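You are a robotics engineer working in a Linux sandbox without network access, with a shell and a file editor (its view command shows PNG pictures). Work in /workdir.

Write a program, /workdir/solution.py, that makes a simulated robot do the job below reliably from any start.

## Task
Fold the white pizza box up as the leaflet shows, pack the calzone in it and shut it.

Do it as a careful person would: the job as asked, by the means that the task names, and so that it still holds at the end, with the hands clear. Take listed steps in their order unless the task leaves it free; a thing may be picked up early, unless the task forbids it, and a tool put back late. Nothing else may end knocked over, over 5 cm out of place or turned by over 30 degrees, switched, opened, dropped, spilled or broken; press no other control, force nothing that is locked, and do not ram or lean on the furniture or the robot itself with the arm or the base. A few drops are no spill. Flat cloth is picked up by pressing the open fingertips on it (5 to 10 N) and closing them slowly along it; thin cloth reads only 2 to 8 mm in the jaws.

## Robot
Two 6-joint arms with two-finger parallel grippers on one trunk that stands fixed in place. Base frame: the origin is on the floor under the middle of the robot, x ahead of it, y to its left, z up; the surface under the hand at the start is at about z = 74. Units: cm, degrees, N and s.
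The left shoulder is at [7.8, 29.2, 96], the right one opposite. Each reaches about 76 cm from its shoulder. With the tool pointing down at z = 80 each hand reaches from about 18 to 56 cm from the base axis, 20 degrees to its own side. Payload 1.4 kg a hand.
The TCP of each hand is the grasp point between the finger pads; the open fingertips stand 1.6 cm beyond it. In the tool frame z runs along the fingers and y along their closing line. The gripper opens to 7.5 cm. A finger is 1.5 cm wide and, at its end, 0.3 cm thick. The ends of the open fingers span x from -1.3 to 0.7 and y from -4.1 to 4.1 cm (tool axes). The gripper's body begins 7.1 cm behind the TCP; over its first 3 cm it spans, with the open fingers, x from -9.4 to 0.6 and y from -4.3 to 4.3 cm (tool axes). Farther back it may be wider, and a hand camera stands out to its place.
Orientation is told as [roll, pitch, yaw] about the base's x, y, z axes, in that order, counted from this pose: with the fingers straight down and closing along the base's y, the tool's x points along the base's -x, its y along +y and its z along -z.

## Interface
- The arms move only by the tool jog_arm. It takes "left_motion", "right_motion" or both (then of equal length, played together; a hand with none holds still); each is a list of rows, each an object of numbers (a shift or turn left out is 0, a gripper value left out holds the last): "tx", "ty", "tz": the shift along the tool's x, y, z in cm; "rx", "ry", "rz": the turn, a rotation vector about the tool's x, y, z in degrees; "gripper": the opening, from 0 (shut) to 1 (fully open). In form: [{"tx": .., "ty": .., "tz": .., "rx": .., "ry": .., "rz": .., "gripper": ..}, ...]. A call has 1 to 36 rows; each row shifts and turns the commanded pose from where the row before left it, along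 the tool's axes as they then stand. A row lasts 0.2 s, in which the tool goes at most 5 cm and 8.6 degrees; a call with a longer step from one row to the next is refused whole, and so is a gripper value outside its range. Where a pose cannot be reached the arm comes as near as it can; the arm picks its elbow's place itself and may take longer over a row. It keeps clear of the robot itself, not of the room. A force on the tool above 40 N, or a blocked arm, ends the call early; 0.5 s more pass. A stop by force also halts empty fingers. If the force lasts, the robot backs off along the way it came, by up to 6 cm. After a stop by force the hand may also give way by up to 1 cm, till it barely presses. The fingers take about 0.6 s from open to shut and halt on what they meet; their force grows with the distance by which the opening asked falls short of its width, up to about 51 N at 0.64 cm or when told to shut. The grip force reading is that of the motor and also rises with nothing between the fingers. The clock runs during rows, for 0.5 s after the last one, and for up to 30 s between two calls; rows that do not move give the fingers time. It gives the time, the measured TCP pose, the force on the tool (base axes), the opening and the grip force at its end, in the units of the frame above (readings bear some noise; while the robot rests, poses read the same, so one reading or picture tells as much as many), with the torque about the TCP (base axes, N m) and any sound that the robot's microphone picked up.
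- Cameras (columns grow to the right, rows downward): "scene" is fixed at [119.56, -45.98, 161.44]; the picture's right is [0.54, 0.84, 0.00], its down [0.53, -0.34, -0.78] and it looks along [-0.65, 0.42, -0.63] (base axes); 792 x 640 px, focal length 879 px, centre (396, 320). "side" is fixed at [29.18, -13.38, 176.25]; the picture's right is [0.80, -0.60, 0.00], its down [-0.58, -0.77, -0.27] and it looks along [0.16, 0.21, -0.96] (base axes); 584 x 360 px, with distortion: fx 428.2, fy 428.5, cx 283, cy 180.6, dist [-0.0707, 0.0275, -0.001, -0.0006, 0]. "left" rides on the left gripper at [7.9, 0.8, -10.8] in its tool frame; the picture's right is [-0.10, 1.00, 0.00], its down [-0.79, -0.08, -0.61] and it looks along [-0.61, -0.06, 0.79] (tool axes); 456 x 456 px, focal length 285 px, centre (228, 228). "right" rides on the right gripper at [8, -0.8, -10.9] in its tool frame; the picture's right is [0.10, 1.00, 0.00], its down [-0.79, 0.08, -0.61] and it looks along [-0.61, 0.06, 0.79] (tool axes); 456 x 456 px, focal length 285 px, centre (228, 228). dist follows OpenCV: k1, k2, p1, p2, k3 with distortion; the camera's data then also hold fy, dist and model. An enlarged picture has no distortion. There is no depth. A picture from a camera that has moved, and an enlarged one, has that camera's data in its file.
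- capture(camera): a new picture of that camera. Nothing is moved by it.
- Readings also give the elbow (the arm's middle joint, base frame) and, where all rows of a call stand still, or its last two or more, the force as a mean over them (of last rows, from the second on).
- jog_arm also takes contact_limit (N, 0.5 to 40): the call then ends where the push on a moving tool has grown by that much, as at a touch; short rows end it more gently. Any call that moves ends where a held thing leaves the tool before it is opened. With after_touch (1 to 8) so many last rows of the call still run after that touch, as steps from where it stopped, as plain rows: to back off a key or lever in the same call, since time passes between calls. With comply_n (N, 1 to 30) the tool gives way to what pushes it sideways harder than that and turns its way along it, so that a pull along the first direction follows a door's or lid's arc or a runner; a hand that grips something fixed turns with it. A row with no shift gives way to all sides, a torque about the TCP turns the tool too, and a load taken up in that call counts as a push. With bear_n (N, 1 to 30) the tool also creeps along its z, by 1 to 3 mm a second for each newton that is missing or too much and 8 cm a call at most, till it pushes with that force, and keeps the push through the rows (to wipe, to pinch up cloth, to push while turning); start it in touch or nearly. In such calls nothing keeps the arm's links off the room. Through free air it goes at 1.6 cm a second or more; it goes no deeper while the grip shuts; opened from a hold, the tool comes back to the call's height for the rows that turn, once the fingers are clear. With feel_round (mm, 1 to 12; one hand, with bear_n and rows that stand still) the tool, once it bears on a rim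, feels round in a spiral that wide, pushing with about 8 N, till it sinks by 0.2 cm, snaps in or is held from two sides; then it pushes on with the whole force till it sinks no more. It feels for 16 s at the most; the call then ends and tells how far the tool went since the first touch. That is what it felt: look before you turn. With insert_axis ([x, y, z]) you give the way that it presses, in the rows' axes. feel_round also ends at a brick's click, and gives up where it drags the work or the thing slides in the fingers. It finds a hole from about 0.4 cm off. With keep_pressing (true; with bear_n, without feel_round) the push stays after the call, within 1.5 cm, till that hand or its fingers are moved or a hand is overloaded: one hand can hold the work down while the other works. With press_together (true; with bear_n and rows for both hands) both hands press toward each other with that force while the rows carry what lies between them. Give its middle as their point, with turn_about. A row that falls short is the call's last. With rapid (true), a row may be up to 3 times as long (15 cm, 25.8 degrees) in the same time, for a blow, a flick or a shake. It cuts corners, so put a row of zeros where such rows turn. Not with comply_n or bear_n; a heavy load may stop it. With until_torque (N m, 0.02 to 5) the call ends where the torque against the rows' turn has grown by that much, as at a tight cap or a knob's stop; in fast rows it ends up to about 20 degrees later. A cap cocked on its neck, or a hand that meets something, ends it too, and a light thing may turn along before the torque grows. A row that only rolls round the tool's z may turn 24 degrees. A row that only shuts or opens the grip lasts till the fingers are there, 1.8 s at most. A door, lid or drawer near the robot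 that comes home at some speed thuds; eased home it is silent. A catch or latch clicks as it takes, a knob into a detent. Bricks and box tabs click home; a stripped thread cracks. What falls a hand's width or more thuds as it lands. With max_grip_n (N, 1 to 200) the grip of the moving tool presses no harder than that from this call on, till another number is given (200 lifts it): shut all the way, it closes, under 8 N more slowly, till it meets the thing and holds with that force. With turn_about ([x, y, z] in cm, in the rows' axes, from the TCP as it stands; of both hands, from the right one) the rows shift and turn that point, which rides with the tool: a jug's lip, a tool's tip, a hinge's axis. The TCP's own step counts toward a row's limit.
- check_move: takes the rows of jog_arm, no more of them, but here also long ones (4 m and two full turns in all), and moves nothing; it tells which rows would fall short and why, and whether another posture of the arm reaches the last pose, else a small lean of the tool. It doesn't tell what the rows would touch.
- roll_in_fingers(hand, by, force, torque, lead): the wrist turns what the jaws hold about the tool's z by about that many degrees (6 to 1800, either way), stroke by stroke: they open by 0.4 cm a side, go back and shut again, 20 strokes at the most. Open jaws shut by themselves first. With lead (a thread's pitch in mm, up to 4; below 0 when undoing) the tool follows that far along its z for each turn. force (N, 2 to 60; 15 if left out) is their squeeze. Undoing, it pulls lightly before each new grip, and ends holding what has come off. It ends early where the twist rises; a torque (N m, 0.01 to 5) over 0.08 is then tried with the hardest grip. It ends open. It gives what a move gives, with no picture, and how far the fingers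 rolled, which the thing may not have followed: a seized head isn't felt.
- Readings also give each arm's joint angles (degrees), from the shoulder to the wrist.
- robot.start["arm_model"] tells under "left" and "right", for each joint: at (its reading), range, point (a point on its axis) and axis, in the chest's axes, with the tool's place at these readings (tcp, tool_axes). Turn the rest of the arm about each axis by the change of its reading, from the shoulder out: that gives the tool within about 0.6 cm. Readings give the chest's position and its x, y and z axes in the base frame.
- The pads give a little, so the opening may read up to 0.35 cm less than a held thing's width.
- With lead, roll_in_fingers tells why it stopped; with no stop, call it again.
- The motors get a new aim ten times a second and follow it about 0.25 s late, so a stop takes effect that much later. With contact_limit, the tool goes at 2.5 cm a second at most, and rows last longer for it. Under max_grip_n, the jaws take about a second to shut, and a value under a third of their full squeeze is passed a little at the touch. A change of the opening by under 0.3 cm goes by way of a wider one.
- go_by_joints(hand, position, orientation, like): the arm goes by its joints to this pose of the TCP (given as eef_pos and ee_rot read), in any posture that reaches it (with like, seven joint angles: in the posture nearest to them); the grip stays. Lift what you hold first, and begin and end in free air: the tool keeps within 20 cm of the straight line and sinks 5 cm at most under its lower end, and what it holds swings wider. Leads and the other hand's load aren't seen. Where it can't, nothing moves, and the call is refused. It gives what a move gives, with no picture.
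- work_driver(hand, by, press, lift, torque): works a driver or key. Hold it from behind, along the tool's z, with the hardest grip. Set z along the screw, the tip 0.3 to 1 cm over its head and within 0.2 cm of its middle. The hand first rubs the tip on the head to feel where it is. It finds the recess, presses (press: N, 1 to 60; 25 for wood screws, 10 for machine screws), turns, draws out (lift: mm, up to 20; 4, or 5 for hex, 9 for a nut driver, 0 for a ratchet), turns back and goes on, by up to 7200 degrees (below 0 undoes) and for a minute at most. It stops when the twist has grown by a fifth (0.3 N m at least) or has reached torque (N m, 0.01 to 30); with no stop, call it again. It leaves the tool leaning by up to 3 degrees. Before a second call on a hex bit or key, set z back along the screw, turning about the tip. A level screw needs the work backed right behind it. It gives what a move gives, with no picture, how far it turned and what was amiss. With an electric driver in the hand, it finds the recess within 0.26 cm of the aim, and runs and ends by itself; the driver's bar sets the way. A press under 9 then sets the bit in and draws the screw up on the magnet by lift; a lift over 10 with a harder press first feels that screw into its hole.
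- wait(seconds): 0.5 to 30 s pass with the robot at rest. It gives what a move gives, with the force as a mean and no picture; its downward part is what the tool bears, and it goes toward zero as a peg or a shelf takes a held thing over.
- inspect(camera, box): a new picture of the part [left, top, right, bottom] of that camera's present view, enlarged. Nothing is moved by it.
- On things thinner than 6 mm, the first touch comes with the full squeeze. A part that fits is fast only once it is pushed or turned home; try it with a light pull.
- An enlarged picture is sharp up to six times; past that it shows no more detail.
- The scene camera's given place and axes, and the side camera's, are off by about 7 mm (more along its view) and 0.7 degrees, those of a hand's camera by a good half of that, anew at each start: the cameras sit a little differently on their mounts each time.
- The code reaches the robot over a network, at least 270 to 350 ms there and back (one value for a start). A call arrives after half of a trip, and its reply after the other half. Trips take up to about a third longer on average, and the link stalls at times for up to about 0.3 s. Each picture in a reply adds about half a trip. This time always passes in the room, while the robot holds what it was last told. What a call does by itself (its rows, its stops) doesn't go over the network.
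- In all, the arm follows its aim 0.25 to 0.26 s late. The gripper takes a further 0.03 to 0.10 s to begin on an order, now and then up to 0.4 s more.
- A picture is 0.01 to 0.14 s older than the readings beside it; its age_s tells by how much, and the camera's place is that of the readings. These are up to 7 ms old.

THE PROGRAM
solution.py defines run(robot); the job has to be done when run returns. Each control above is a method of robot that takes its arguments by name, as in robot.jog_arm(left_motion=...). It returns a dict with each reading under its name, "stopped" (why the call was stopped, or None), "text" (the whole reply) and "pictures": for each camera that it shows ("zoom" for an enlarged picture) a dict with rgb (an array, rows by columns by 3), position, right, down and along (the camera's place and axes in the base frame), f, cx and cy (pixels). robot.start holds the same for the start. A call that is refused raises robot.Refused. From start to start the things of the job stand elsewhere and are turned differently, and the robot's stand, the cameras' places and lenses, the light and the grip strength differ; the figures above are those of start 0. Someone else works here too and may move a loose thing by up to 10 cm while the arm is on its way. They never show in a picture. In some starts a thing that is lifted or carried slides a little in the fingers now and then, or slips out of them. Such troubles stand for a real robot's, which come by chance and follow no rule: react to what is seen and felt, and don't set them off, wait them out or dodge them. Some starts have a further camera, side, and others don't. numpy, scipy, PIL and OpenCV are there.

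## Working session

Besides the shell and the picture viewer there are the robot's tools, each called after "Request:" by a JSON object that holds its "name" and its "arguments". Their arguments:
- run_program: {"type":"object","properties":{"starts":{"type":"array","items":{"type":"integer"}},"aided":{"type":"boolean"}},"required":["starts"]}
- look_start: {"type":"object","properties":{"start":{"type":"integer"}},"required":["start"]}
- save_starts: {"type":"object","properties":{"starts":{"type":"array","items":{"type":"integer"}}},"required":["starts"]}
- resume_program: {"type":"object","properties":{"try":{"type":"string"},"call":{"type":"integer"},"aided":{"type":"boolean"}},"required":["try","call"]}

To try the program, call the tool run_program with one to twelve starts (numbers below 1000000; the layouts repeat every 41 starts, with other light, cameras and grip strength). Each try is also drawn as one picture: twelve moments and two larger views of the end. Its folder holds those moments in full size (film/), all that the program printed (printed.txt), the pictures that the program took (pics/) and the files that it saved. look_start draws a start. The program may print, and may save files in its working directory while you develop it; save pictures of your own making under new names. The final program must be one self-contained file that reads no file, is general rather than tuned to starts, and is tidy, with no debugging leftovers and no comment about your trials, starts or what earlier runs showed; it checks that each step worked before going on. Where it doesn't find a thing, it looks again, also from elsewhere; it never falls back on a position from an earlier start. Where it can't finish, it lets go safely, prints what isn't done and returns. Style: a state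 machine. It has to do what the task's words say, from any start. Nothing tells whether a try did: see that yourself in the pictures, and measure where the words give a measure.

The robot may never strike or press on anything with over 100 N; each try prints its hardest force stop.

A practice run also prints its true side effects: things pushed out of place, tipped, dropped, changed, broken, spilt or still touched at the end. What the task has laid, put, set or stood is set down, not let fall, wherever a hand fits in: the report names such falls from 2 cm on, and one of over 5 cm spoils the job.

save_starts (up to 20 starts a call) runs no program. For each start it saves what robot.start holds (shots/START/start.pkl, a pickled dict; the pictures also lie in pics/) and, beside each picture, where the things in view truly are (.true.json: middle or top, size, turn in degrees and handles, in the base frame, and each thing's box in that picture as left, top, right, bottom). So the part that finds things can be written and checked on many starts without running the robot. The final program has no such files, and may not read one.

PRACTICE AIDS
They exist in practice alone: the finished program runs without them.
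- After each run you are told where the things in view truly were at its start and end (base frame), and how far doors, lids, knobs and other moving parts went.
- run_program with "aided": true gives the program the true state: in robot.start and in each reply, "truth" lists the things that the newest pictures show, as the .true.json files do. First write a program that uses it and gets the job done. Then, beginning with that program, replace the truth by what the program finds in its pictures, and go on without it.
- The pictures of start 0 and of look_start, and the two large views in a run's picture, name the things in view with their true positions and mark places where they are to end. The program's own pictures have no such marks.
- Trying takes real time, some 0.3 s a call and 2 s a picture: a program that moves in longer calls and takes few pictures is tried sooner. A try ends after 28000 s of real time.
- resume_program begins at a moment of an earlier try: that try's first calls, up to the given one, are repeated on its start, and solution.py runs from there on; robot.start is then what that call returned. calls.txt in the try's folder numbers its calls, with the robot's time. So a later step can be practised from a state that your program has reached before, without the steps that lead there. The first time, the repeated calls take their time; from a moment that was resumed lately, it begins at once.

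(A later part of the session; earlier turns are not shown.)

```bash
cd /workdir; wc -l src/*.py; cat src/g_folds.py
```

```text
    81 src/a_base.py
   161 src/b_arm.py
   134 src/c_box.py
   133 src/d_hands.py
   244 src/e_plan.py
   218 src/f_work.py
   302 src/g_folds.py
   232 src/h_see.py
   318 src/i_eyes.py
   248 src/j_work.py
   363 src/k_job.py
  2434 total


# ---------------------------------------------------------------- strokes on the card

HEEL_TILT = 26


def ray(out, fold, degrees):
    """The way that a panel points from its crease when it is folded so far."""
    degrees = np.asarray(degrees, float)[..., None]
    return out * cos(degrees) + fold * sin(degrees)


def pinch_ways(box, name, places=(0, -3, 3)):
    """One fingertip presses on the card while the other pinches a flat panel's edge up, which breaks its crease."""
    hinge, out, _ = box.crease(name)
    along = np.cross(out, Z)
    rolls = np.array([-3, -3, -3, -3, 0, 15, 30, 45, 45, 45, 0])
    rises = np.array([HOVER, 2, 0, 0, 0, 0, 0, 0, 0.5, 2.5, HOVER])
    forces = -Z * np.array([0, 0, 0, 18, 18, 18, 18, 18, 0, 0, 0])[:, None]
    tips, axes, cost = [], [], []
    for place, tilt, flip in itertools.product(places, range(-40, 41, 10), (1, -1)):
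        upright = tool(leaning(along, tilt), out * flip)
        middle = hinge + along * place + out * (width(name) + 0.6 - JAWS / 2) + Z * 0.75 * abs(sin(tilt))
        inner = middle - out * JAWS / 2 + Z * CARD / 2
        rolled = turn(along, np.maximum(rolls, 0) * (rises < HOVER))
        tips.append(inner + apply(rolled, middle - inner) + Z * rises[:, None] + out * np.r_[[0] * 9, 1, 2][:, None])
        axes.append(turn(along, rolls) @ upright)
        cost.append((tilt / 25) ** 2 + (place / 5) ** 2)
    return Ways(np.array(tips), np.array(axes), np.full(len(rolls), JAWS), forces, np.array(cost))


def sweep_ways(box, name, top, push, places=(0, -3, 3)):
    """Shut fingers take the raised edge of a panel up on their flank, and then over its crease with their tip."""
    hinge, out, _ = box.crease(name)
    edge, begin = width(name), box.angles[name]
    axes = attitudes((15, 25, 35, 45, 55))
    wedge = overhang(axes, -out)
    axes, wedge = axes[wedge > 0], wedge[wedge > 0]
    angles = np.r_[[begin] * 4, np.arange(begin, top - 8, 13), top]
    rays, normals = ray(out, Z, angles), ray(out, Z, angles + 90)
    flank = np.maximum(angles, 90 - wedge[:, None])
    facing = ray(out, Z, flank + 90)
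    lap = np.clip(edge * sin(begin) - 0.45 - bulge(axes, -Z), 0.3, 1.2)[:, None] + 0 * angles
    tips = hinge + rays * edge - ray(out, Z, flank) * lap[..., None] - normals * CARD / 2
    tips = tips - facing * bulge(axes[:, None], facing)[..., None]
    tips[:, :4] += out * np.array([1.8, 1.8, 1.3, 0.3])[:, None] + Z * np.array([HOVER - 1, 2, 0, 0])[:, None]
    forces = normals * np.interp(angles, (begin, begin + 20), (1, push))[:, None]
    forces = (forces - rays * np.interp(angles, (35, 80), (2.0, 0))[:, None]) * (np.arange(len(angles)) > 3)[:, None]
    tips = tips + (np.cross(out, Z) * np.array(places)[:, None])[:, None, None]
    cost = ((wedge - 10) / 15) ** 2 + (lean_of(axes) / 45) ** 2 + (np.array(places)[:, None] / 5) ** 2
    return Ways(tips.reshape(-1, len(forces), 3), np.tile(axes, (len(places), 1, 1))[:, None], np.zeros(len(forces)),
                forces, cost.ravel())


def ear_ways(box, name, top=158, push=2.0):
    """A fingertip takes an ear round low down, where its push does not tip the side wall over."""
    hinge, out, fold = box.crease(name)
    up = np.cross(out, fold) * np.sign(np.cross(out, fold)[2])
    angles = np.r_[[min(box.angles[name], 60)] * 3, np.linspace(min(box.angles[name], 60), top, 11), top, top]
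    backs = np.r_[2.2, 2.2, 1.6, [0] * 11, 1.5, 2.5]
    normals, rays = ray(out, fold, angles + 90), ray(out, fold, angles)
    contact = hinge + rays * 4.4 + up * 1.5
    contact[:, 2] = TABLE + np.maximum(contact[:, 2] - TABLE - 0.3, 1.2) + np.r_[HOVER, 2.5, [0] * 12, 0.5, HOVER - 1]
    base = attitudes((0, 15, 30, 45), 8, 12)[:, None]
    wanted = np.interp(angles, (60, 100, 130), (-18, -12, 0))
    tilt = np.zeros((len(base), len(angles)))
    spindles = np.cross(-up, normals)
    for _ in range(4):
        axes = Rotation.from_rotvec(np.radians(tilt)[..., None].reshape(-1, 1) * np.tile(spindles, (len(base), 1)))
        axes = axes.as_matrix().reshape(tilt.shape + (3, 3)) @ base
        tilt = np.maximum(tilt + wanted - overhang(axes, normals), 0)
    behind = CARD / 2 + backs + bulge(axes, normals) + 3.8 * np.tan(np.radians(np.maximum(-overhang(axes, normals), 0)))
    tips = contact - normals * behind[..., None] + Z * bulge(axes, -Z)[..., None]
    forces = normals * push * (backs == 0)[:, None]
    cost = (lean_of(axes).max(1) / 40) ** 2 + (tilt.max(1) / 40) ** 2
    cost += (np.minimum(overhang(axes, normals), 0) ** 2).mean(1) / 12 ** 2
    return Ways(tips, axes, np.zeros(len(angles)), forces, cost)


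def inner_edge(box, wall, top, inner):
    """The middle of the inner wall's edge, with the three front creases folded so far."""
    axes, shift = box.folded({'front wall': wall, 'wall top': top, 'inner wall': inner}).frame('inner wall')
    return shift + axes @ [0, -20.37, -CARD / 2]


def raise_ways(box, places=(0, -3, 3)):
    """Shut fingers wedge in deep under the inner wall and lift the front wall by it."""
    wall, top, inner = (box.angles[name] for name in FRONT)
    stages = [(wall, top, inner)] * 4 + [(wall, top + 5, max(inner + 5, 39 - top))]
    stages += [(angle, top + 10, max(inner + 10, np.interp(angle, (0, 22), (34, 50)) - top))
               for angle in (6, 13, 22, 35, 50, 65, 80, 92) if angle > wall + 3]
    walls, slopes = np.array(stages)[:, 0], np.sum(stages, 1)
    axes = attitudes((15, 25, 35, 45, 55))
    wedge = overhang(axes, box.v)
    axes, wedge = axes[wedge > 8], wedge[wedge > 8]
    flank = np.maximum(slopes, 90 - wedge[:, None])
    facing = ray(-box.v, Z, flank + 90)
    edges = np.array([inner_edge(box, *stage) for stage in stages])
    lap = (edges[:, 2] - TABLE - 0.5 - bulge(axes, -Z)[:, None]) / sin(np.minimum(flank, 90))
    tips = edges - ray(-box.v, Z, flank) * np.minimum(lap, 4.0)[..., None]
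    tips -= facing * bulge(axes[:, None], facing)[..., None]
    tips[:, :4] += -box.v * np.array([1.8, 1.8, 1.3, 0.3])[:, None] + Z * np.array([HOVER, 2, 0, 0])[:, None]
    forces = ray(-box.v, Z, walls + 110) * np.interp(walls, (0, 13), (2, 4.5))[:, None]
    forces[:5] = 0
    tips = tips + (box.u * np.array(places)[:, None])[:, None, None]
    cost = ((wedge - 22) / 15) ** 2 + (lean_of(axes) / 45) ** 2 + (np.array(places)[:, None] / 5) ** 2
    return Ways(tips.reshape(-1, len(forces), 3), np.tile(axes, (len(places), 1, 1))[:, None], np.zeros(len(forces)),
                forces, cost.ravel())


# The leading fingertip's v and height, the lean of the tool, the opening, and the push inward and downward.
ROLL = [(-9.0, 7.8, 26, 4.1, 1.5, 0), (-7.0, 7.6, 26, 4.1, 2, 0), (-5.6, 6.6, 24, 4.1, 3, 1), (-5.6, 5.3, 18, 4.0, 3, 3),
        (-6.0, 4.2, 10, 3.4, 3, 3), (-6.8, 3.2, 4, 2.5, 3, 3), (-7.7, 2.5, 0, 1.5, 3, 3), (-8.3, 2.2, 0, 0, 2, 2),
        (-8.7, 2.0, 0, 0, 0, 10)]
# If the inner wall hangs over already, the trailing finger pushes the front wall upright first.
OVERHUNG = [(-9.8, 13.5, 28, 7, 0, 0), (-9.8, 10, 28, 7, 0, 0), (-9.6, 7.4, 28, 7, 0, 0), (-8.0, 7.3, 28, 7, 1, 0),
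            (-5.6, 7.3, 28, 7, 3, 0), (-3.5, 7.4, 28, 7, 3, 0), (-5.3, 6.1, 24, 4.5, 3, 1)]


def roll_ways(box):
    """One finger rolls the inner wall over the ears and down; then the other closes in on the front wall.

    The hand works near one end of the wall and is tilted, so that its heel comes down on the other end at last.
    """
    flank = max(box.angles['front wall'] + box.bend, 80)
    touch = inner_edge(box, *(box.angles[name] for name in FRONT)) - ray(-box.v, Z, flank) * 2.3
    clear = touch - ray(-box.v, Z, flank + 90) * 2.2
    rows = [((point - box.middle) @ box.v, point[2] - TABLE, *ROLL[0][2:4], 0, 0)
            for point in (clear + Z * 5, clear + Z * 2, clear, touch)] + ROLL
    vs, heights, leans, gaps, inward, downward = np.transpose(OVERHUNG + ROLL[3:] if box.bend > 75 else rows)
    closing = ray(box.v, Z, leans)
    tips = box.at(0, vs, heights) - closing * gaps[:, None] / 2
    return Ways(np.array([tips + box.u * 5 * s for s in (1, -1)]),
                np.array([tool(leaning(box.v, leans), -closing * s) @ turn(Y, HEEL_TILT) for s in (1, -1)]),
                gaps, box.v * inward[:, None] - Z * downward[:, None], np.zeros(2))


def spots_on(box, us, vs, best, more=()):
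    us, vs = np.array(list(itertools.product(us, vs)) + list(more)).T
    return pin_ways(box.at(us, vs, CARD), (np.hypot(us - best[0], vs - best[1]) / 8) ** 2)


def middle_of(box):
    return box.at(np.array([-5, 5]), 0)


def pinch(box, name):
    hinge, out, _ = box.crease(name)
    ways = pinch_ways(box, name)
    ways = clear_of(ways, [box.blocks(carried_by(name))] * len(ways.gaps), 0.8)
    return Stroke(box, ways, None, carried_by(name), (), hinge + out * np.array([[-2], [width(name) + 1]]))


def side_sweep(box, name, top):
    s = PANELS[name].out[0]
    return Stroke(box, sweep_ways(box, name, top, 5), spots_on(box, [s, -s, -3 * s], [-5, 0, 5], (-2 * s, 0)),
                  carried_by(name), (), middle_of(box))


def ear_sweep(box, name):
    side = PANELS[name].parent
    s, e = PANELS[side].out[0], PANELS[name].out[1]
    pins = spots_on(box, [-4.5, 0, 4.5], [-5 * e, 0, 4 * e], (0, 0), [(-4 * s, 12 * e), (-4, -12 * e), (4, -12 * e)])
    return Stroke(box, ear_ways(box, name), pins, carried_by(side), (), middle_of(box))


def front_pins(box):
    return spots_on(box, [-4, 0, 4], [1, 3, 5], (0, 2))


def front_raise(box):
    touched = FRONT + ['left front ear', 'right front ear']
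    return Stroke(box, raise_ways(box), front_pins(box), touched, (), middle_of(box))


def front_roll(box):
    touched = FRONT + ['left front ear', 'right front ear', 'left side', 'right side']
    borne = np.array([np.r_[middle_of(box), [box.at(-6 * s, -7)]] for s in (1, -1)])
    return Stroke(box, roll_ways(box), front_pins(box), touched, (), borne)


def uprighting(box, name):
    return Stroke(box, carry_ways([box], name), None, carried_by(name), (), middle_of(box))


def lid_sweep(box, name, top):
    out = PANELS[name].out
    middle = PANELS[name].hinge - out * 9.5
    spots = [(middle + out * a + np.cross(out, Z) * b)[:2] for a in (-3, 0, 1.5) for b in (-4, 0, 4)]
    pins = spots_on(box, [], [], middle[:2], spots)
    return Stroke(box, sweep_ways(box, name, top, 5), pins, [name], (), box.at(*np.array([middle, PANELS[name].hinge]).T))


def lid_stages(box, slopes):
    """The box with its lid at these slopes: the back wall rises first, then the lid's own crease gives."""
    wall, lid = box.angles['back wall'], box.angles['lid']
    return [box.folded({'back wall': min(slope - lid, 90), 'lid': max(lid, slope - 90)})
            for slope in np.maximum(slopes, wall + lid)]


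def hoist_ways(box, top=58):
    """The jaws take a standing wing and lift the lid by it; the wing turns between the pads."""
    slopes = np.maximum(np.r_[0, 0, 0, np.linspace(0, top, 7)[1:], top, top], box.slope)
    stages = lid_stages(box, slopes)
    gaps = np.r_[3, 3, [0] * 7, 2.5, 2.5]
    tips, axes, cost = [], [], []
    for side, far, first, last, flip in itertools.product(SIDES, (21.5, 24), range(-40, 21, 15), range(-20, 31, 10), (1, -1)):
        frames = [stage.frame(f'{side} lid wing') for stage in stages]
        poses = np.array([tool(leaning(box.v, lean), normal[:, 2] * flip) for lean, (normal, _) in
                          zip(np.interp(slopes, (0, top), (first, last)), frames)])
        way = np.array([shift + normal @ [10.2 * SIDES[side], far, 0] for normal, shift in frames])
        way[0] += Z * (HOVER - 1)
        way[-1] -= poses[-1][:, 2] * 4
        tips.append(way)
        axes.append(poses)
        cost.append((first / 35) ** 2 + (last / 60) ** 2)
    ways = Ways(np.array(tips), np.array(axes), gaps, np.zeros((len(slopes), 3)), np.array(cost))
    return clear_of(ways, [stage.blocks(['left lid wing', 'right lid wing']) for stage in stages], 0)


# The slope of the lid; v and height of the tucking fingertip; how far up its flank the flap's edge lies; its push.
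TUCK = np.array([(154, -11.4, 6.9, 2, 0), (154, -10.0, 6.9, 3, 1), (154, -8.5, 6.9, 2, 2), (155, -7.3, 6.9, 1.5, 2),
                 (159, -7.2, 6.8, 0.6, 2), (163, -7.1, 6.7, 0, 2), (166, -7.3, 6.6, 0, 2), (170, -7.6, 6.6, 0, 1.5),
                 (172, -10.5, 7.2, 0, 0), (176, -12, 8, 0, 0), (180, -13, 10, 0, 0), (180, -13, 12, 0, 0)])


def push_ways(box, places=(0, -3, 3)):
    """Shut fingers come from behind the lid and push it shut, with their flank on its edge and then with their tip."""
    begin = box.slope
    slopes = np.r_[[begin] * 3, np.arange(begin, TUCK[0, 0] - 4, 10), TUCK[0, 0], TUCK[:, 0]]
    edges = np.array([shift + axes @ [0, 31.79, -CARD / 2] for axes, shift in
                      (stage.frame('lid') for stage in lid_stages(box, slopes))])
    axes = attitudes((15, 25, 35, 45, 55))
    wedge = overhang(axes, -box.v)
    axes, wedge = axes[wedge > 10], wedge[wedge > 10]
    flank = np.maximum(slopes, 90 - wedge[:, None])
    facing = ray(box.v, Z, flank + 90)
    tips = edges - ray(box.v, Z, flank) * np.minimum(edges[:, 2:] - TABLE - 1.2, 3.5) - facing * bulge(axes[:, None], facing)[..., None]
    behind = np.maximum((box.outline('lid flap') @ box.v).max() + 2.2 - tips[:, 0] @ box.v, 3)
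    tips[:, :3] += box.v * (behind[:, None] * [1, 1, 0] + [0.5, 0, 1.2])[..., None] + Z * np.array([8, 0, 0])[:, None]
    tips[:, -1] += Z * 7
    forces = ray(box.v, Z, slopes + 90) * np.r_[0, 0, 0, 0, [1.2] * (len(slopes) - 6), 6, 0][:, None]
    tips = tips + (box.u * np.array(places)[:, None])[:, None, None]
    cost = ((wedge - 30) / 25) ** 2 + (lean_of(axes) / 45) ** 2 + (np.array(places)[:, None] / 4) ** 2
    return clear_of(Ways(tips.reshape(-1, len(forces), 3), np.tile(axes, (len(places), 1, 1))[:, None],
                         np.zeros(len(forces)), forces, cost.ravel()), [box.blocks()] * 2)


def tuck_ways(box):
    """Shut fingertips back the front wall while the lid comes over; then their flank bends its flap in behind that wall."""
    _, vs, heights, laps, pushes = np.r_[[(0, -13.5, 10.5, 0, 0), (0, -12.3, 3.2, 0, 0), (0, -9.9, 3.2, 0, 0),
                                          (0, -9.4, 3.2, 0, 0)], TUCK].T
    axes = attitudes((15, 25, 35, 45, 55))
    wedge = overhang(axes, box.v)
    axes, wedge = axes[(wedge > 8) & (wedge < 32)], wedge[(wedge > 8) & (wedge < 32)]
    ahead = laps * np.tan(np.radians(wedge))[:, None] - bulge(axes, box.v)[:, None]
    return Ways(box.at(0, vs + ahead, heights), axes[:, None], np.zeros(len(vs)), box.v * pushes[:, None],
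                ((wedge - 20) / 12) ** 2 + (lean_of(axes) / 45) ** 2)


def hoist(box):
    return Stroke(box, hoist_ways(box), spots_on(box, [-4, 0, 4], [-4, -1, 2], (0, -1)), carried_by('lid'), (),
                  middle_of(box), lid_stages(box, [65])[0].blocks())


def shut(box):
    return Stroke(box, push_ways(box), tuck_ways(box), carried_by('lid'), (), middle_of(box),
                  box.blocks(FRONT))


BOARD = 1.2
# Where the calzone lies: the middle of its underside, and the bearing of its length.
Lie = namedtuple('Lie', 'foot yaw')


def calzone_block(calzone):
    return Block(calzone.foot + Z * 1.5, turn(Z, calzone.yaw), np.array([6.2, 2.8, 1.5]))


def pick_ways(calzone):
    """The jaws come down on both long sides of the calzone, and lift it."""
    choices = np.array(list(itertools.product((0, -1.5, 1.5), (0, -12, 12), range(-60, 61, 10), range(-24, 25, 6), (0, 180))))
    place, skew, tilt, lean, flip = choices.T
    axes = turn(Z, calzone.yaw + skew) @ turn(X, lean) @ turn(Y, tilt) @ turn(Z, flip) @ DOWN
    low = 0.35 + JAWS / 2 * np.abs(axes[:, 2, 1]) + 0.75 * np.abs(axes[:, 2, 0])
    tips = calzone.foot + level(calzone.yaw) * place[:, None] + Z * low[:, None] + axes[..., 2] * [0.8, 0.8, 0]
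    back = unit(Z - axes[..., 2])
    tips = np.stack([tips + back * 7.5, tips + back * 3, tips, tips + back * 8], 1)
    cost = (place / 2) ** 2 + (skew / 14) ** 2 + (tilt / 45) ** 2 + (lean / 9) ** 2
    return Ways(tips, axes[:, None], np.full(4, JAWS), np.zeros((4, 3)), cost)


def put_ways(box, grip, calzone):
    """The calzone, which lay there when it was gripped so, goes down on the base in any direction."""
    rolls = turn(Z, np.arange(0, 360, 10))
    spots = box.at(0, np.array([0, -1.2, 1.2]), CARD)
    tips = spots[:, None] + apply(rolls, grip.tip - calzone.foot)
    tips = tips[:, :, None] + Z * np.array([9.5, 2, 0, 0, 9.5])[:, None]
    axes = np.tile(rolls @ grip.axes, (len(spots), 1, 1))[:, None]
    return Ways(tips.reshape(-1, 5, 3), axes, np.array([5.5, 5.5, 5.5, JAWS, JAWS]), np.zeros((5, 3)),
                np.repeat([0, 0.5, 0.5], len(rolls)))
```

```bash
cd /workdir; cat src/k_job.py; cat src/d_hands.py
```

```text
# ---------------------------------------------------------------- the job

EARS = [f'{side} {end} ear' for end in ENDS for side in SIDES]
WINGS = [f'{side} lid wing' for side in SIDES]
SIDE_WALLS = [f'{side} side' for side in SIDES]
RAISED = {'front wall': 51, 'wall top': 3, 'inner wall': 27}
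SPRUNG = {'front wall': 52, 'wall top': 36, 'inner wall': 76}
SHUT = {'back wall': 88, 'lid': 93, 'lid flap': 86, **dict.fromkeys(WINGS, 90)}
AJAR = {'back wall': 42, 'lid': 19}
CREASED = 18
SOFT_GRIP = 5
# What each state is to bring about, and how often it may be entered.
STATES = {
    'survey': ('finding the blank, the leaflet and the board', 3),
    'calibrate': ('measuring the arms against the blank', 3),
    'crease_front': ('creasing the inner wall', 9),
    'raise_sides': ('raising the side walls', 20),
    'fold_ears': ('folding the ears in', 16),
    'square_sides': ('setting the side walls upright', 8),
    'raise_front': ('raising the front wall', 8),
    'roll_front': ('rolling the inner wall in and latching it', 9),
    'fold_flap': ('folding the flap of the lid', 10),
    'fold_wings': ('folding the wings of the lid', 22),
    'raise_lid': ('raising the back wall and the lid', 7),
    'pack': ('packing the calzone', 9),
    'shut_lid': ('shutting the lid', 7),
    'finish': ('clearing the hands', 3),
    'recover': ('getting clear and finding the box again', 25)}


class Job(Worker):
    """The state machine. Each state takes one step, looks at the outcome and names the state that follows."""

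    def __init__(self, robot):
        super().__init__(robot)
        self.views, self.strokes, self.interrupted = [], Counter(), 'survey'

    def run(self, state='survey'):
        visits = Counter()
        while state:
            visits[state] += 1
            if visits[state] > STATES[state][1]:
                return self.give_up(self.interrupted if state == 'recover' else state)
            try:
                following = getattr(self, state)()
            except (Trouble, self.hands.robot.Refused) as trouble:
                print(f'Trouble while {STATES[state][0]}: {trouble}')
                self.interrupted = self.interrupted if state == 'recover' else state
                self.whim += 0.7
                following = 'recover'
            if 'recover' not in (state, following):
                self.whim = 0.0
            state = following
        print('The box is folded, the calzone is in it and the lid is shut.')

    def give_up(self, state):
        with suppress(Trouble, self.hands.robot.Refused):
            self.let_go()
        left = list(STATES)[list(STATES).index(state):-2] or [state]
        print('Not done: ' + '; '.join(STATES[name][0] for name in left) + '.')

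    def recover(self):
        self.let_go()
        if self.edge:
            self.look(self.box, self.handled)
        return self.interrupted

    def survey(self):
        """Find the blank and what stands round it, from more lookouts if the first are not enough."""
        views = []
        for k, posture in enumerate(LOOKOUTS):
            views += self.lookout(posture)
            if k in (0, 3):
                views += [self.eyes.take(camera) for camera in self.eyes.fixed]
            self.box = self.eyes.find_blank(views) if k else None
            if self.box and self.find_things(views):
                self.views = views
                return 'calibrate'
        raise Trouble('they are not all to be seen')

    def find_things(self, views):
        views = [view.without(map(self.box.outline, NAMES)) for view in views]
        self.leaflet, self.board = find_leaflet(views), find_board(views)
        return self.leaflet is not None and self.board is not None

    def calibrate(self):
        """Each hand looks at the blank from many sides, which tells how its arm and its camera err."""
        views, targets = self.views, self.box.at(np.array([0, -9, 9, 0, 0]), np.array([0, 0, 0, -12, 18]))
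        points = edges_of(self.box, self.box.middle + Z * 99).points
        for hand in HANDS:
            plans = [plan for plan in self.outlooks(hand, targets, (24, 32), 300) if self.in_sight(plan, points).sum() > 70]
            for plan in tour(plans, self.hands.joints(hand), 8):
                with suppress(Trouble):
                    self.approach(plan)
                    views.append(self.eyes.take(hand, self.screens))
                    self.box = self.eyes.align(views, views[-1:], self.box)
                    for each in HANDS:
                        self.hands.settle(each)
        views = [view for view in views if self.eyes.shows(view, self.box)]
        if min(sum(view.camera == hand for view in views) for hand in HANDS) < 4 or not self.find_things(views):
            return 'survey'
        self.box = self.eyes.align(views, [], self.box)
        self.edge = find_edge([view.without(map(self.box.outline, NAMES), self.things) for view in views], self.box, self.leaflet[2] + 90)
        self.views = []
        return 'crease_front' if self.edge else 'survey'

    def crease_front(self):
        """The inner wall's edge is bent up now, while a hand still has room to pinch it."""
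        if sum(self.box.angles[name] for name in FRONT) > CREASED:
            return 'raise_sides'
        self.break_crease('inner wall')
        return 'crease_front'

    def wanting(self, names, angle, ease):
        """Those of these creases that are not folded far enough; each stroke on one lowers the demand."""
        return [name for name in names if self.box.angles[name] < angle - ease * min(self.strokes[name], 3)]

    def raise_sides(self):
        for name in self.wanting(SIDE_WALLS, 86, 4)[:1]:
            if self.box.angles[name] < CREASED:
                self.break_crease(name)
            else:
                self.sweep(partial(side_sweep, name=name, top=158 + 4 * min(self.strokes[name], 2)), name, 25, 89)
                self.strokes[name] += 1
            return 'raise_sides'
        return 'fold_ears'

    def fold_ears(self):
        names, hands = self.wanting(EARS, 88, 3), self.hands
        if not names:
            return 'square_sides'
        name = min(names, key=lambda name: self.choose(ear_sweep(self.box, name))[0])
        hand, path, _ = self.begin(partial(ear_sweep, name=name))
        self.come_down(hand, path)
        hands.move(hand, path[2:4], 1.0)
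        hands.track({hand: path[4:-2]}, 4)
        hands.wait(15)
        hands.move(hand, path[-2:], 1.5)
        hands.settle(hand)
        self.strokes[name] += 1
        self.look(self.box.folded({name: 92}), [PANELS[name].parent, name])
        return 'fold_ears'

    def square_sides(self):
        """A side wall that leans out holds its ear too high for the inner wall to roll over it."""
        for name in SIDE_WALLS:
            if self.box.angles[name] < 84 - 6 * self.strokes['upright', name]:
                hand, path, _ = self.begin(partial(uprighting, name=name))
                self.hold_wall(hand, path)
                self.strokes['upright', name] += 1
                self.look(self.box.folded({name: 87}), [name])
                return 'square_sides'
        return 'raise_front'

    def raise_front(self):
        hands = self.hands
        if self.box.angles['front wall'] > 35:
            return 'roll_front'
        hand, path, _ = self.begin(front_raise, lambda box: front_roll(box.folded(RAISED)))
        self.come_down(hand, path)
        hands.move(hand, path[2:5], 1.0)
        hands.track({hand: path[5:]})
        hands.wait(10)
        end = path[-1]._replace(force=NO_FORCE)
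        hands.move(hand, [end._replace(tip=end.tip + Z * up - self.box.v * out) for up, out in ((1.5, 1), (3, 4), (3, 8))], 1.5)
        hands.settle(hand)
        self.look(self.box.folded(RAISED), ['front wall'])
        return 'raise_front'

    def roll_front(self):
        """Roll the inner wall in, squeeze the double wall flat, and press on its top until the tabs click home."""
        hands = self.hands
        if self.box.latched:
            return 'fold_flap'
        hand, path, _ = self.begin(front_roll)
        wall, clicks = path[-1], hands.clicks
        self.come_down(hand, path)
        hands.move(hand, path[2:4], 1.0)
        hands.track({hand: path[4:6]}, 6)
        for pose in path[6:-2]:
            if hands.track({hand: [pose]}, 8, free=self.box.v, max_grip_n=25)[hand][2] < -2:
                break
        for lean, down in ((0, 26), (0, 31), (-10, 31), (-16, 31), (0, 35)):
            astride = 0.5 < hands.opening(hand) < 3.2 and hands.pose(hand)[0][2] < wall.tip[2] + 2.2
            if not astride or hands.clicks >= clicks + 2:
                break
            grip = wall._replace(axes=turn(self.box.u, lean) @ wall.axes, force=NO_FORCE)
            loosened = [shut_jaws(grip, hands.opening(hand) + 0.4)] * 4 * (down > 26)
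            if not hands.play({hand: loosened + [grip] * 7}, max_grip_n=FULL_GRIP) and 0.5 < hands.opening(hand) < 1.25:
                pressing = wall._replace(force=-Z * down, spot=HEEL)
                hands.play({hand: [pressing] * 6}, max_grip_n=4)
                hands.play({hand: [shut_jaws(pressing, 1.3)] * 6})
        loose = hands.goal[hand]._replace(gap=hands.opening(hand) + 2, force=NO_FORCE, tip=hands.pose(hand)[0] + Z * 0.7)
        hands.move(hand, [loose] * 4 + [loose._replace(tip=loose.tip + Z * 7)], max_grip_n=FULL_GRIP)
        hands.settle(hand)
        if hands.clicks >= clicks + 2:
            self.look(self.box.folded(LATCHED))
        else:
            self.look(self.box.folded(LATCHED if hands.clicks > clicks else SPRUNG), ['front wall'])
        return 'roll_front' if self.box.latched else 'square_sides'

    def flap_wanting(self):
        return self.wanting(['lid flap'], 54, 3)

    def fold_flap(self):
        """The flap is folded only part of the way, as its spring is what holds the lid shut."""
        if self.box.angles['lid flap'] < CREASED:
            self.break_crease('lid flap')
        elif self.flap_wanting():
            self.sweep(partial(lid_sweep, name='lid flap', top=113 + 5 * min(self.strokes['lid flap'], 3)), 'lid flap', 3, 62)
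            self.strokes['lid flap'] += 1
        else:
            return 'fold_wings'
        return 'fold_flap'

    def fold_wings(self):
        names = self.wanting(WINGS, 92, 1)
        if not names:
            return 'fold_flap' if self.flap_wanting() else 'raise_lid'
        name = max(names, key=self.box.angles.get)
        if self.box.angles[name] < CREASED:
            self.break_crease(name)
        else:
            self.sweep(partial(lid_sweep, name=name, top=165 + 3 * min(self.strokes[name], 2)), name, 25, 94)
            self.strokes[name] += 1
        return 'fold_wings'

    def raise_lid(self):
        hands = self.hands
        if self.box.slope > 8:
            return 'pack'
        hand, path, _ = self.begin(hoist)
        hands.move(hand, path[1:2], 2)
        hands.move(hand, path[2:3] * 5, max_grip_n=12)
        hands.move(hand, [pose._replace(force=Z * 2) for pose in path[3:-2]], 1.5)
        hands.wait(8)
        hands.move(hand, path[-4:-6:-1], 1.5)
        loose = shut_jaws(path[-5], 2.5)
        hands.move(hand, [loose] * 4 + [loose._replace(tip=loose.tip + Z * 8)], max_grip_n=FULL_GRIP)
        hands.settle(hand)
        self.look(self.box.folded({'back wall': 14, 'lid': -2.5}), ['back wall'])
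        return 'raise_lid'

    def see_calzone(self, views, near, span):
        """Where the calzone lies, on the board, on the table or in the box; None if these views do not show it."""
        place = find_calzone(views, near, span)
        if place is None:
            return None
        foot = np.r_[place[:2], TABLE]
        in_box = np.abs((foot - self.box.middle) @ self.box.axes).max() < 8
        return Lie(foot + Z * (CARD if in_box else BOARD * (block_gap(foot, board_blocks(self.board)[:1]) < 0)), place[2])

    def locate_calzone(self):
        """Find the calzone with the fixed cameras or from the lookouts, then from close above."""
        views = [self.eyes.take(camera) for camera in (*self.eyes.fixed, *HANDS)]
        calzone = self.see_calzone(views, (self.board + self.box.middle) / 2, 32)
        if calzone is None:
            for hand in HANDS:
                self.travel(hand, mirrored(LOOKOUTS[2], hand), JAWS)
            views = [self.eyes.take(camera) for camera in (*self.eyes.fixed, *HANDS)]
            calzone = self.see_calzone(views, (self.board + self.box.middle) / 2, 32)
        if calzone is None:
            raise Trouble('the calzone is not to be seen')
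        board = find_board(views, self.board, 14)
        self.board = self.board if board is None else board
        return self.see_calzone(views, calzone.foot, 2) or calzone

    def pack_plans(self, calzone, box):
        """The cost of packing the calzone in a box, and the best plans to pick it up and to put it down."""
        best, beside = (np.inf, None, None), [board_blocks(self.board)[0], calzone_block(calzone)]
        for arm in self.arms.values():
            for pick in feasible(arm, pick_ways(calzone), leaflet_blocks(self.leaflet), box.blocks(), beside, 6):
                for put in feasible(arm, put_ways(box, pick.path[2], calzone), leaflet_blocks(self.leaflet), box.blocks(), most=1):
                    best = min(best, (pick.cost / 3 + put.cost, pick, put), key=lambda plans: plans[0])
        return best

    def pack(self):
        hands = self.hands
        calzone = self.locate_calzone()
        if np.abs((calzone.foot - self.box.middle) @ self.box.axes).max() < 4.5:
            self.contents = [calzone_block(calzone)]
            return 'shut_lid'
        self.arrange(lambda box, _: self.pack_plans(calzone, box)[0])
        _, pick, put = self.pack_plans(calzone, self.box)
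        if pick is None:
            raise Trouble('no arm reaches both the calzone and the box')
        hand = pick.hand
        self.make_way(pick)
        self.make_way(put)
        self.approach(pick)
        view = self.eyes.take(hand)
        rise = Z * board_rise(view, self.board)
        view.position = view.position - rise
        seen = self.see_calzone([view], calzone.foot, 4)
        if seen is None or np.linalg.norm(seen.foot - calzone.foot) > 3.5 or abs(wrap(seen.yaw - calzone.yaw, 180)) > 20:
            return 'pack'
        calzone = Lie(seen.foot, calzone.yaw + wrap(seen.yaw - calzone.yaw, 180) / 2)
        path = nearest_path(pick_ways(calzone), pick.path[1], rise)
        self.come_down(hand, path)
        hands.track({hand: path[2:3]}, 3)
        grip = shut_jaws(hands.goal[hand])
        grip = grip._replace(force=grip.force - Z * 1.5)
        hands.move(hand, [shut_jaws(grip, JAWS)] * 3 + [grip] * 9, max_grip_n=SOFT_GRIP)
        hands.move(hand, [shut_jaws(path[3])], 1.5, max_grip_n=SOFT_GRIP)
        if hands.opening(hand) > 2:
            self.travel(hand, put.q[0], 0, SOFT_GRIP)
        if hands.opening(hand) > 2:
            path = nearest_path(put_ways(self.box, path[2]._replace(tip=path[2].tip - rise), calzone), put.path[1], 0)
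            hands.move(hand, [shut_jaws(pose) for pose in path[1:3]], 1.5, max_grip_n=SOFT_GRIP)
            hands.move(hand, path[3:4] * 4 + path[4:], 2)
        hands.settle(hand)
        return 'pack'

    def shut_lid(self):
        """One hand brings the lid over from behind while the other tucks its flap in behind the front wall."""
        hands = self.hands
        if self.box.slope > 172:
            return 'finish'
        hand, path, tuck = self.begin(shut)
        tuck, other = tuck[4:], OTHER[hand]
        self.come_down(hand, path)
        hands.move(hand, path[2:4], 1.0)
        for k in range(4, len(path) - len(tuck)):
            if np.linalg.norm(hands.track({hand: path[k:k + 1]}, 3)[hand]) > 1.3:
                hands.move(hand, [pose._replace(force=NO_FORCE) for pose in path[k - 1:6:-1]] + path[:1], 1.8)
                self.box = self.box.folded(AJAR)
                raise Trouble('a wing has caught on a side wall')
        for k, (pushing, tucking) in enumerate(zip(path[-len(tuck):], tuck)):
            if k < 8:
                hands.track({hand: [pushing], other: [tucking]}, 3)
            else:
                hands.play({hand: [pushing] * 2, other: [tucking] * 2}, 1.5)
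        self.pin = None
        for each in HANDS:
            hands.settle(each)
        hands.wait(10)
        self.contents = []
        self.look(self.box.folded(SHUT), ['back wall'])
        return 'shut_lid'

    def finish(self):
        for hand in HANDS:
            self.travel(hand, mirrored(PARKING[1], hand), 0)
        self.look(self.box, ['back wall'])
        return None if self.box.slope > 172 else 'shut_lid'


def tour(plans, start, count):
    """Some of the plans, with postures as unlike as can be, in an order that keeps the ways between them short."""
    postures, chosen = np.array([start] + [plan.q[0] for plan in plans]), [0]
    apart = np.linalg.norm((postures[:, None] - postures) * [1.5, 1.5, 1.5, 1, 1, 0.5], axis=-1)
    for _ in range(min(count, len(plans))):
        chosen.append(apart[chosen].min(0).argmax())
    order = [chosen.pop(0)]
    while chosen:
        order.append(chosen.pop(apart[order[-1], chosen].argmin()))
    return [plans[k - 1] for k in order[1:]]


def run(robot):
    Job(robot).run()


# ---------------------------------------------------------------- moving the hands

# The point between the fingertips, the tool's axes, the opening, the force to press with and the spot that presses.
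Pose = namedtuple('Pose', 'tip axes gap force spot', defaults=[FINGERTIPS])
FULL_GRIP = 200
SLIPPED = 'left the tool'


def between(a, b, share):
    axes = a.axes @ from_vector(to_vector(a.axes.T @ b.axes) * share)
    return Pose(a.tip + (b.tip - a.tip) * share, axes, b.gap, a.force + (b.force - a.force) * share, b.spot)


def tcp(tip, axes):
    return tip - TIP * axes[..., 2]


class Hands:
    """Takes the fingertips along paths in the room, allowing for the arms' errors and their give."""

    def __init__(self, robot):
        self.robot, self.reply, self.clicks = robot, robot.start, 0
        self.arms = {hand: Arm(robot.start, hand) for hand in HANDS}
        self.aim, self.goal = {}, {}
        for hand in HANDS:
            self.settle(hand, self.opening(hand))

    def note(self, reply):
        if 'left_joint angles' in reply:
            self.reply = reply
        self.clicks += sum(line.count('click') for line in reply['text'].splitlines() if line.startswith('heard'))
        return reply

    def read(self, hand):
        return self.arms[hand].angles(self.reply[f'{hand}_joint angles'])

    def joints(self, hand):
        return self.read(hand) + self.arms[hand].error(self.read(hand))

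    def pose(self, hand):
        return self.arms[hand].pose(self.joints(hand))

    def opening(self, hand):
        return self.reply[f'{hand}_grip_width']

    def shells(self, hand):
        return self.arms[hand].shells(self.joints(hand), self.opening(hand), self.goal[hand].force)

    def settle(self, hand, gap=None):
        """Take the place where a free hand has come to rest as the one that it is told to be at."""
        self.aim[hand] = self.arms[hand].pose(self.read(hand))
        self.goal[hand] = Pose(*self.pose(hand), self.goal[hand].gap if gap is None else gap, NO_FORCE)

    def wait(self, seconds):
        for part in np.diff(np.r_[np.arange(0, seconds, 30), seconds]):
            self.note(self.robot.wait(seconds=float(max(part, 0.5))))

    def play(self, paths, pace=3.0, **options):
        """Take one hand or both through lists of poses, at up to pace cm a row. Tells why they stopped short."""
        last = {hand: self.goal[hand] for hand in paths}
        steps = {hand: [] for hand in paths}
        for poses in zip(*paths.values()):
            count = max(self.rows_for(last[hand], pose, pace) for hand, pose in zip(paths, poses))
            for hand, pose in zip(paths, poses):
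                steps[hand] += [between(last[hand], pose, k / count) for k in range(1, count + 1)]
                last[hand] = pose
        rows = self.rows(steps)
        self.goal.update(last)
        for first in range(0, len(rows[next(iter(rows))]), 36):
            reply = self.note(self.robot.jog_arm(
                **{f'{hand}_motion': rows[hand][first:first + 36] for hand in rows}, **options))
            trouble = reply['stopped'] or ('out of reach' if 'out of reach' in reply['text'] else None)
            if trouble:
                for hand in paths:
                    self.settle(hand, self.opening(hand))
                return trouble
        return None

    def move(self, hand, path, pace=3.0, **options):
        trouble = self.play({hand: path}, pace, **options)
        if trouble and SLIPPED in trouble:
            trouble = self.play({hand: path[-1:]}, pace, **options)
        if trouble and SLIPPED not in trouble:
            raise Trouble(f'the {hand} hand was stopped: {trouble}')

    def track(self, paths, most=8.0, pace=1.5, free=NO_FORCE, **options):
        """Follow paths against a load, pushing the harder (by up to most N) the more the fingertips lag.

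        Along the direction free the paths' own force is kept. Gives each hand's lag at the end.
        """
        across = np.eye(3) - np.outer(free, free)
        extra, lags = dict.fromkeys(paths, NO_FORCE), {}
        for poses in zip(*paths.values()):
            for _ in range(3):
                trouble = self.play({hand: [pose._replace(force=pose.force + extra[hand])]
                                     for hand, pose in zip(paths, poses)}, pace, **options)
                if trouble and SLIPPED not in trouble:
                    raise Trouble(f'a hand was stopped: {trouble}')
                for hand, pose in zip(paths, poses):
                    lags[hand] = across @ (pose.tip - self.pose(hand)[0])
                    push = extra[hand] + 0.7 * np.linalg.solve(self.arms[hand].give(self.joints(hand)), lags[hand])
                    push = across @ push
                    extra[hand] = push * min(1, most / (np.linalg.norm(push) + 1e-9))
                if max(np.linalg.norm(lag) for lag in lags.values()) < 0.55:
                    break
        return lags

    @staticmethod
    def rows_for(a, b, pace):
        shift = max(np.linalg.norm(b.tip - a.tip), np.linalg.norm(tcp(b.tip, b.axes) - tcp(a.tip, a.axes)))
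        swing = np.linalg.norm(to_vector(a.axes.T @ b.axes))
        return int(max(shift / pace, swing / min(8, 3.5 * pace), np.linalg.norm(b.force - a.force) / 4)) + 1

    def command(self, hand, pose):
        arm = self.arms[hand]
        return Pose(*arm.pose(arm.told(arm.solve(pose.tip, pose.axes)[0], pose.force, pose.spot)), pose.gap, NO_FORCE)

    def rows(self, steps):
        rows = {hand: [] for hand in steps}
        aims = {hand: [self.command(hand, pose) for pose in poses] for hand, poses in steps.items()}
        for poses in zip(*aims.values()):
            begin = {hand: Pose(*self.aim[hand], 0, NO_FORCE) for hand in steps}
            count = max(self.rows_for(begin[hand], pose, 4.8) for hand, pose in zip(steps, poses))
            for hand, pose in zip(steps, poses):
                for k in range(1, count + 1):
                    (tip, axes), new = self.aim[hand], between(begin[hand], pose, k / count)
                    step = np.r_[axes.T @ (tcp(new.tip, new.axes) - tcp(tip, axes)), to_vector(axes.T @ new.axes),
                                 np.clip(pose.gap / JAWS, 0, 1)]
                    rows[hand].append(dict(zip(('tx', 'ty', 'tz', 'rx', 'ry', 'rz', 'gripper'), step.round(4).tolist())))
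                    self.aim[hand] = new.tip, new.axes
        return rows
```

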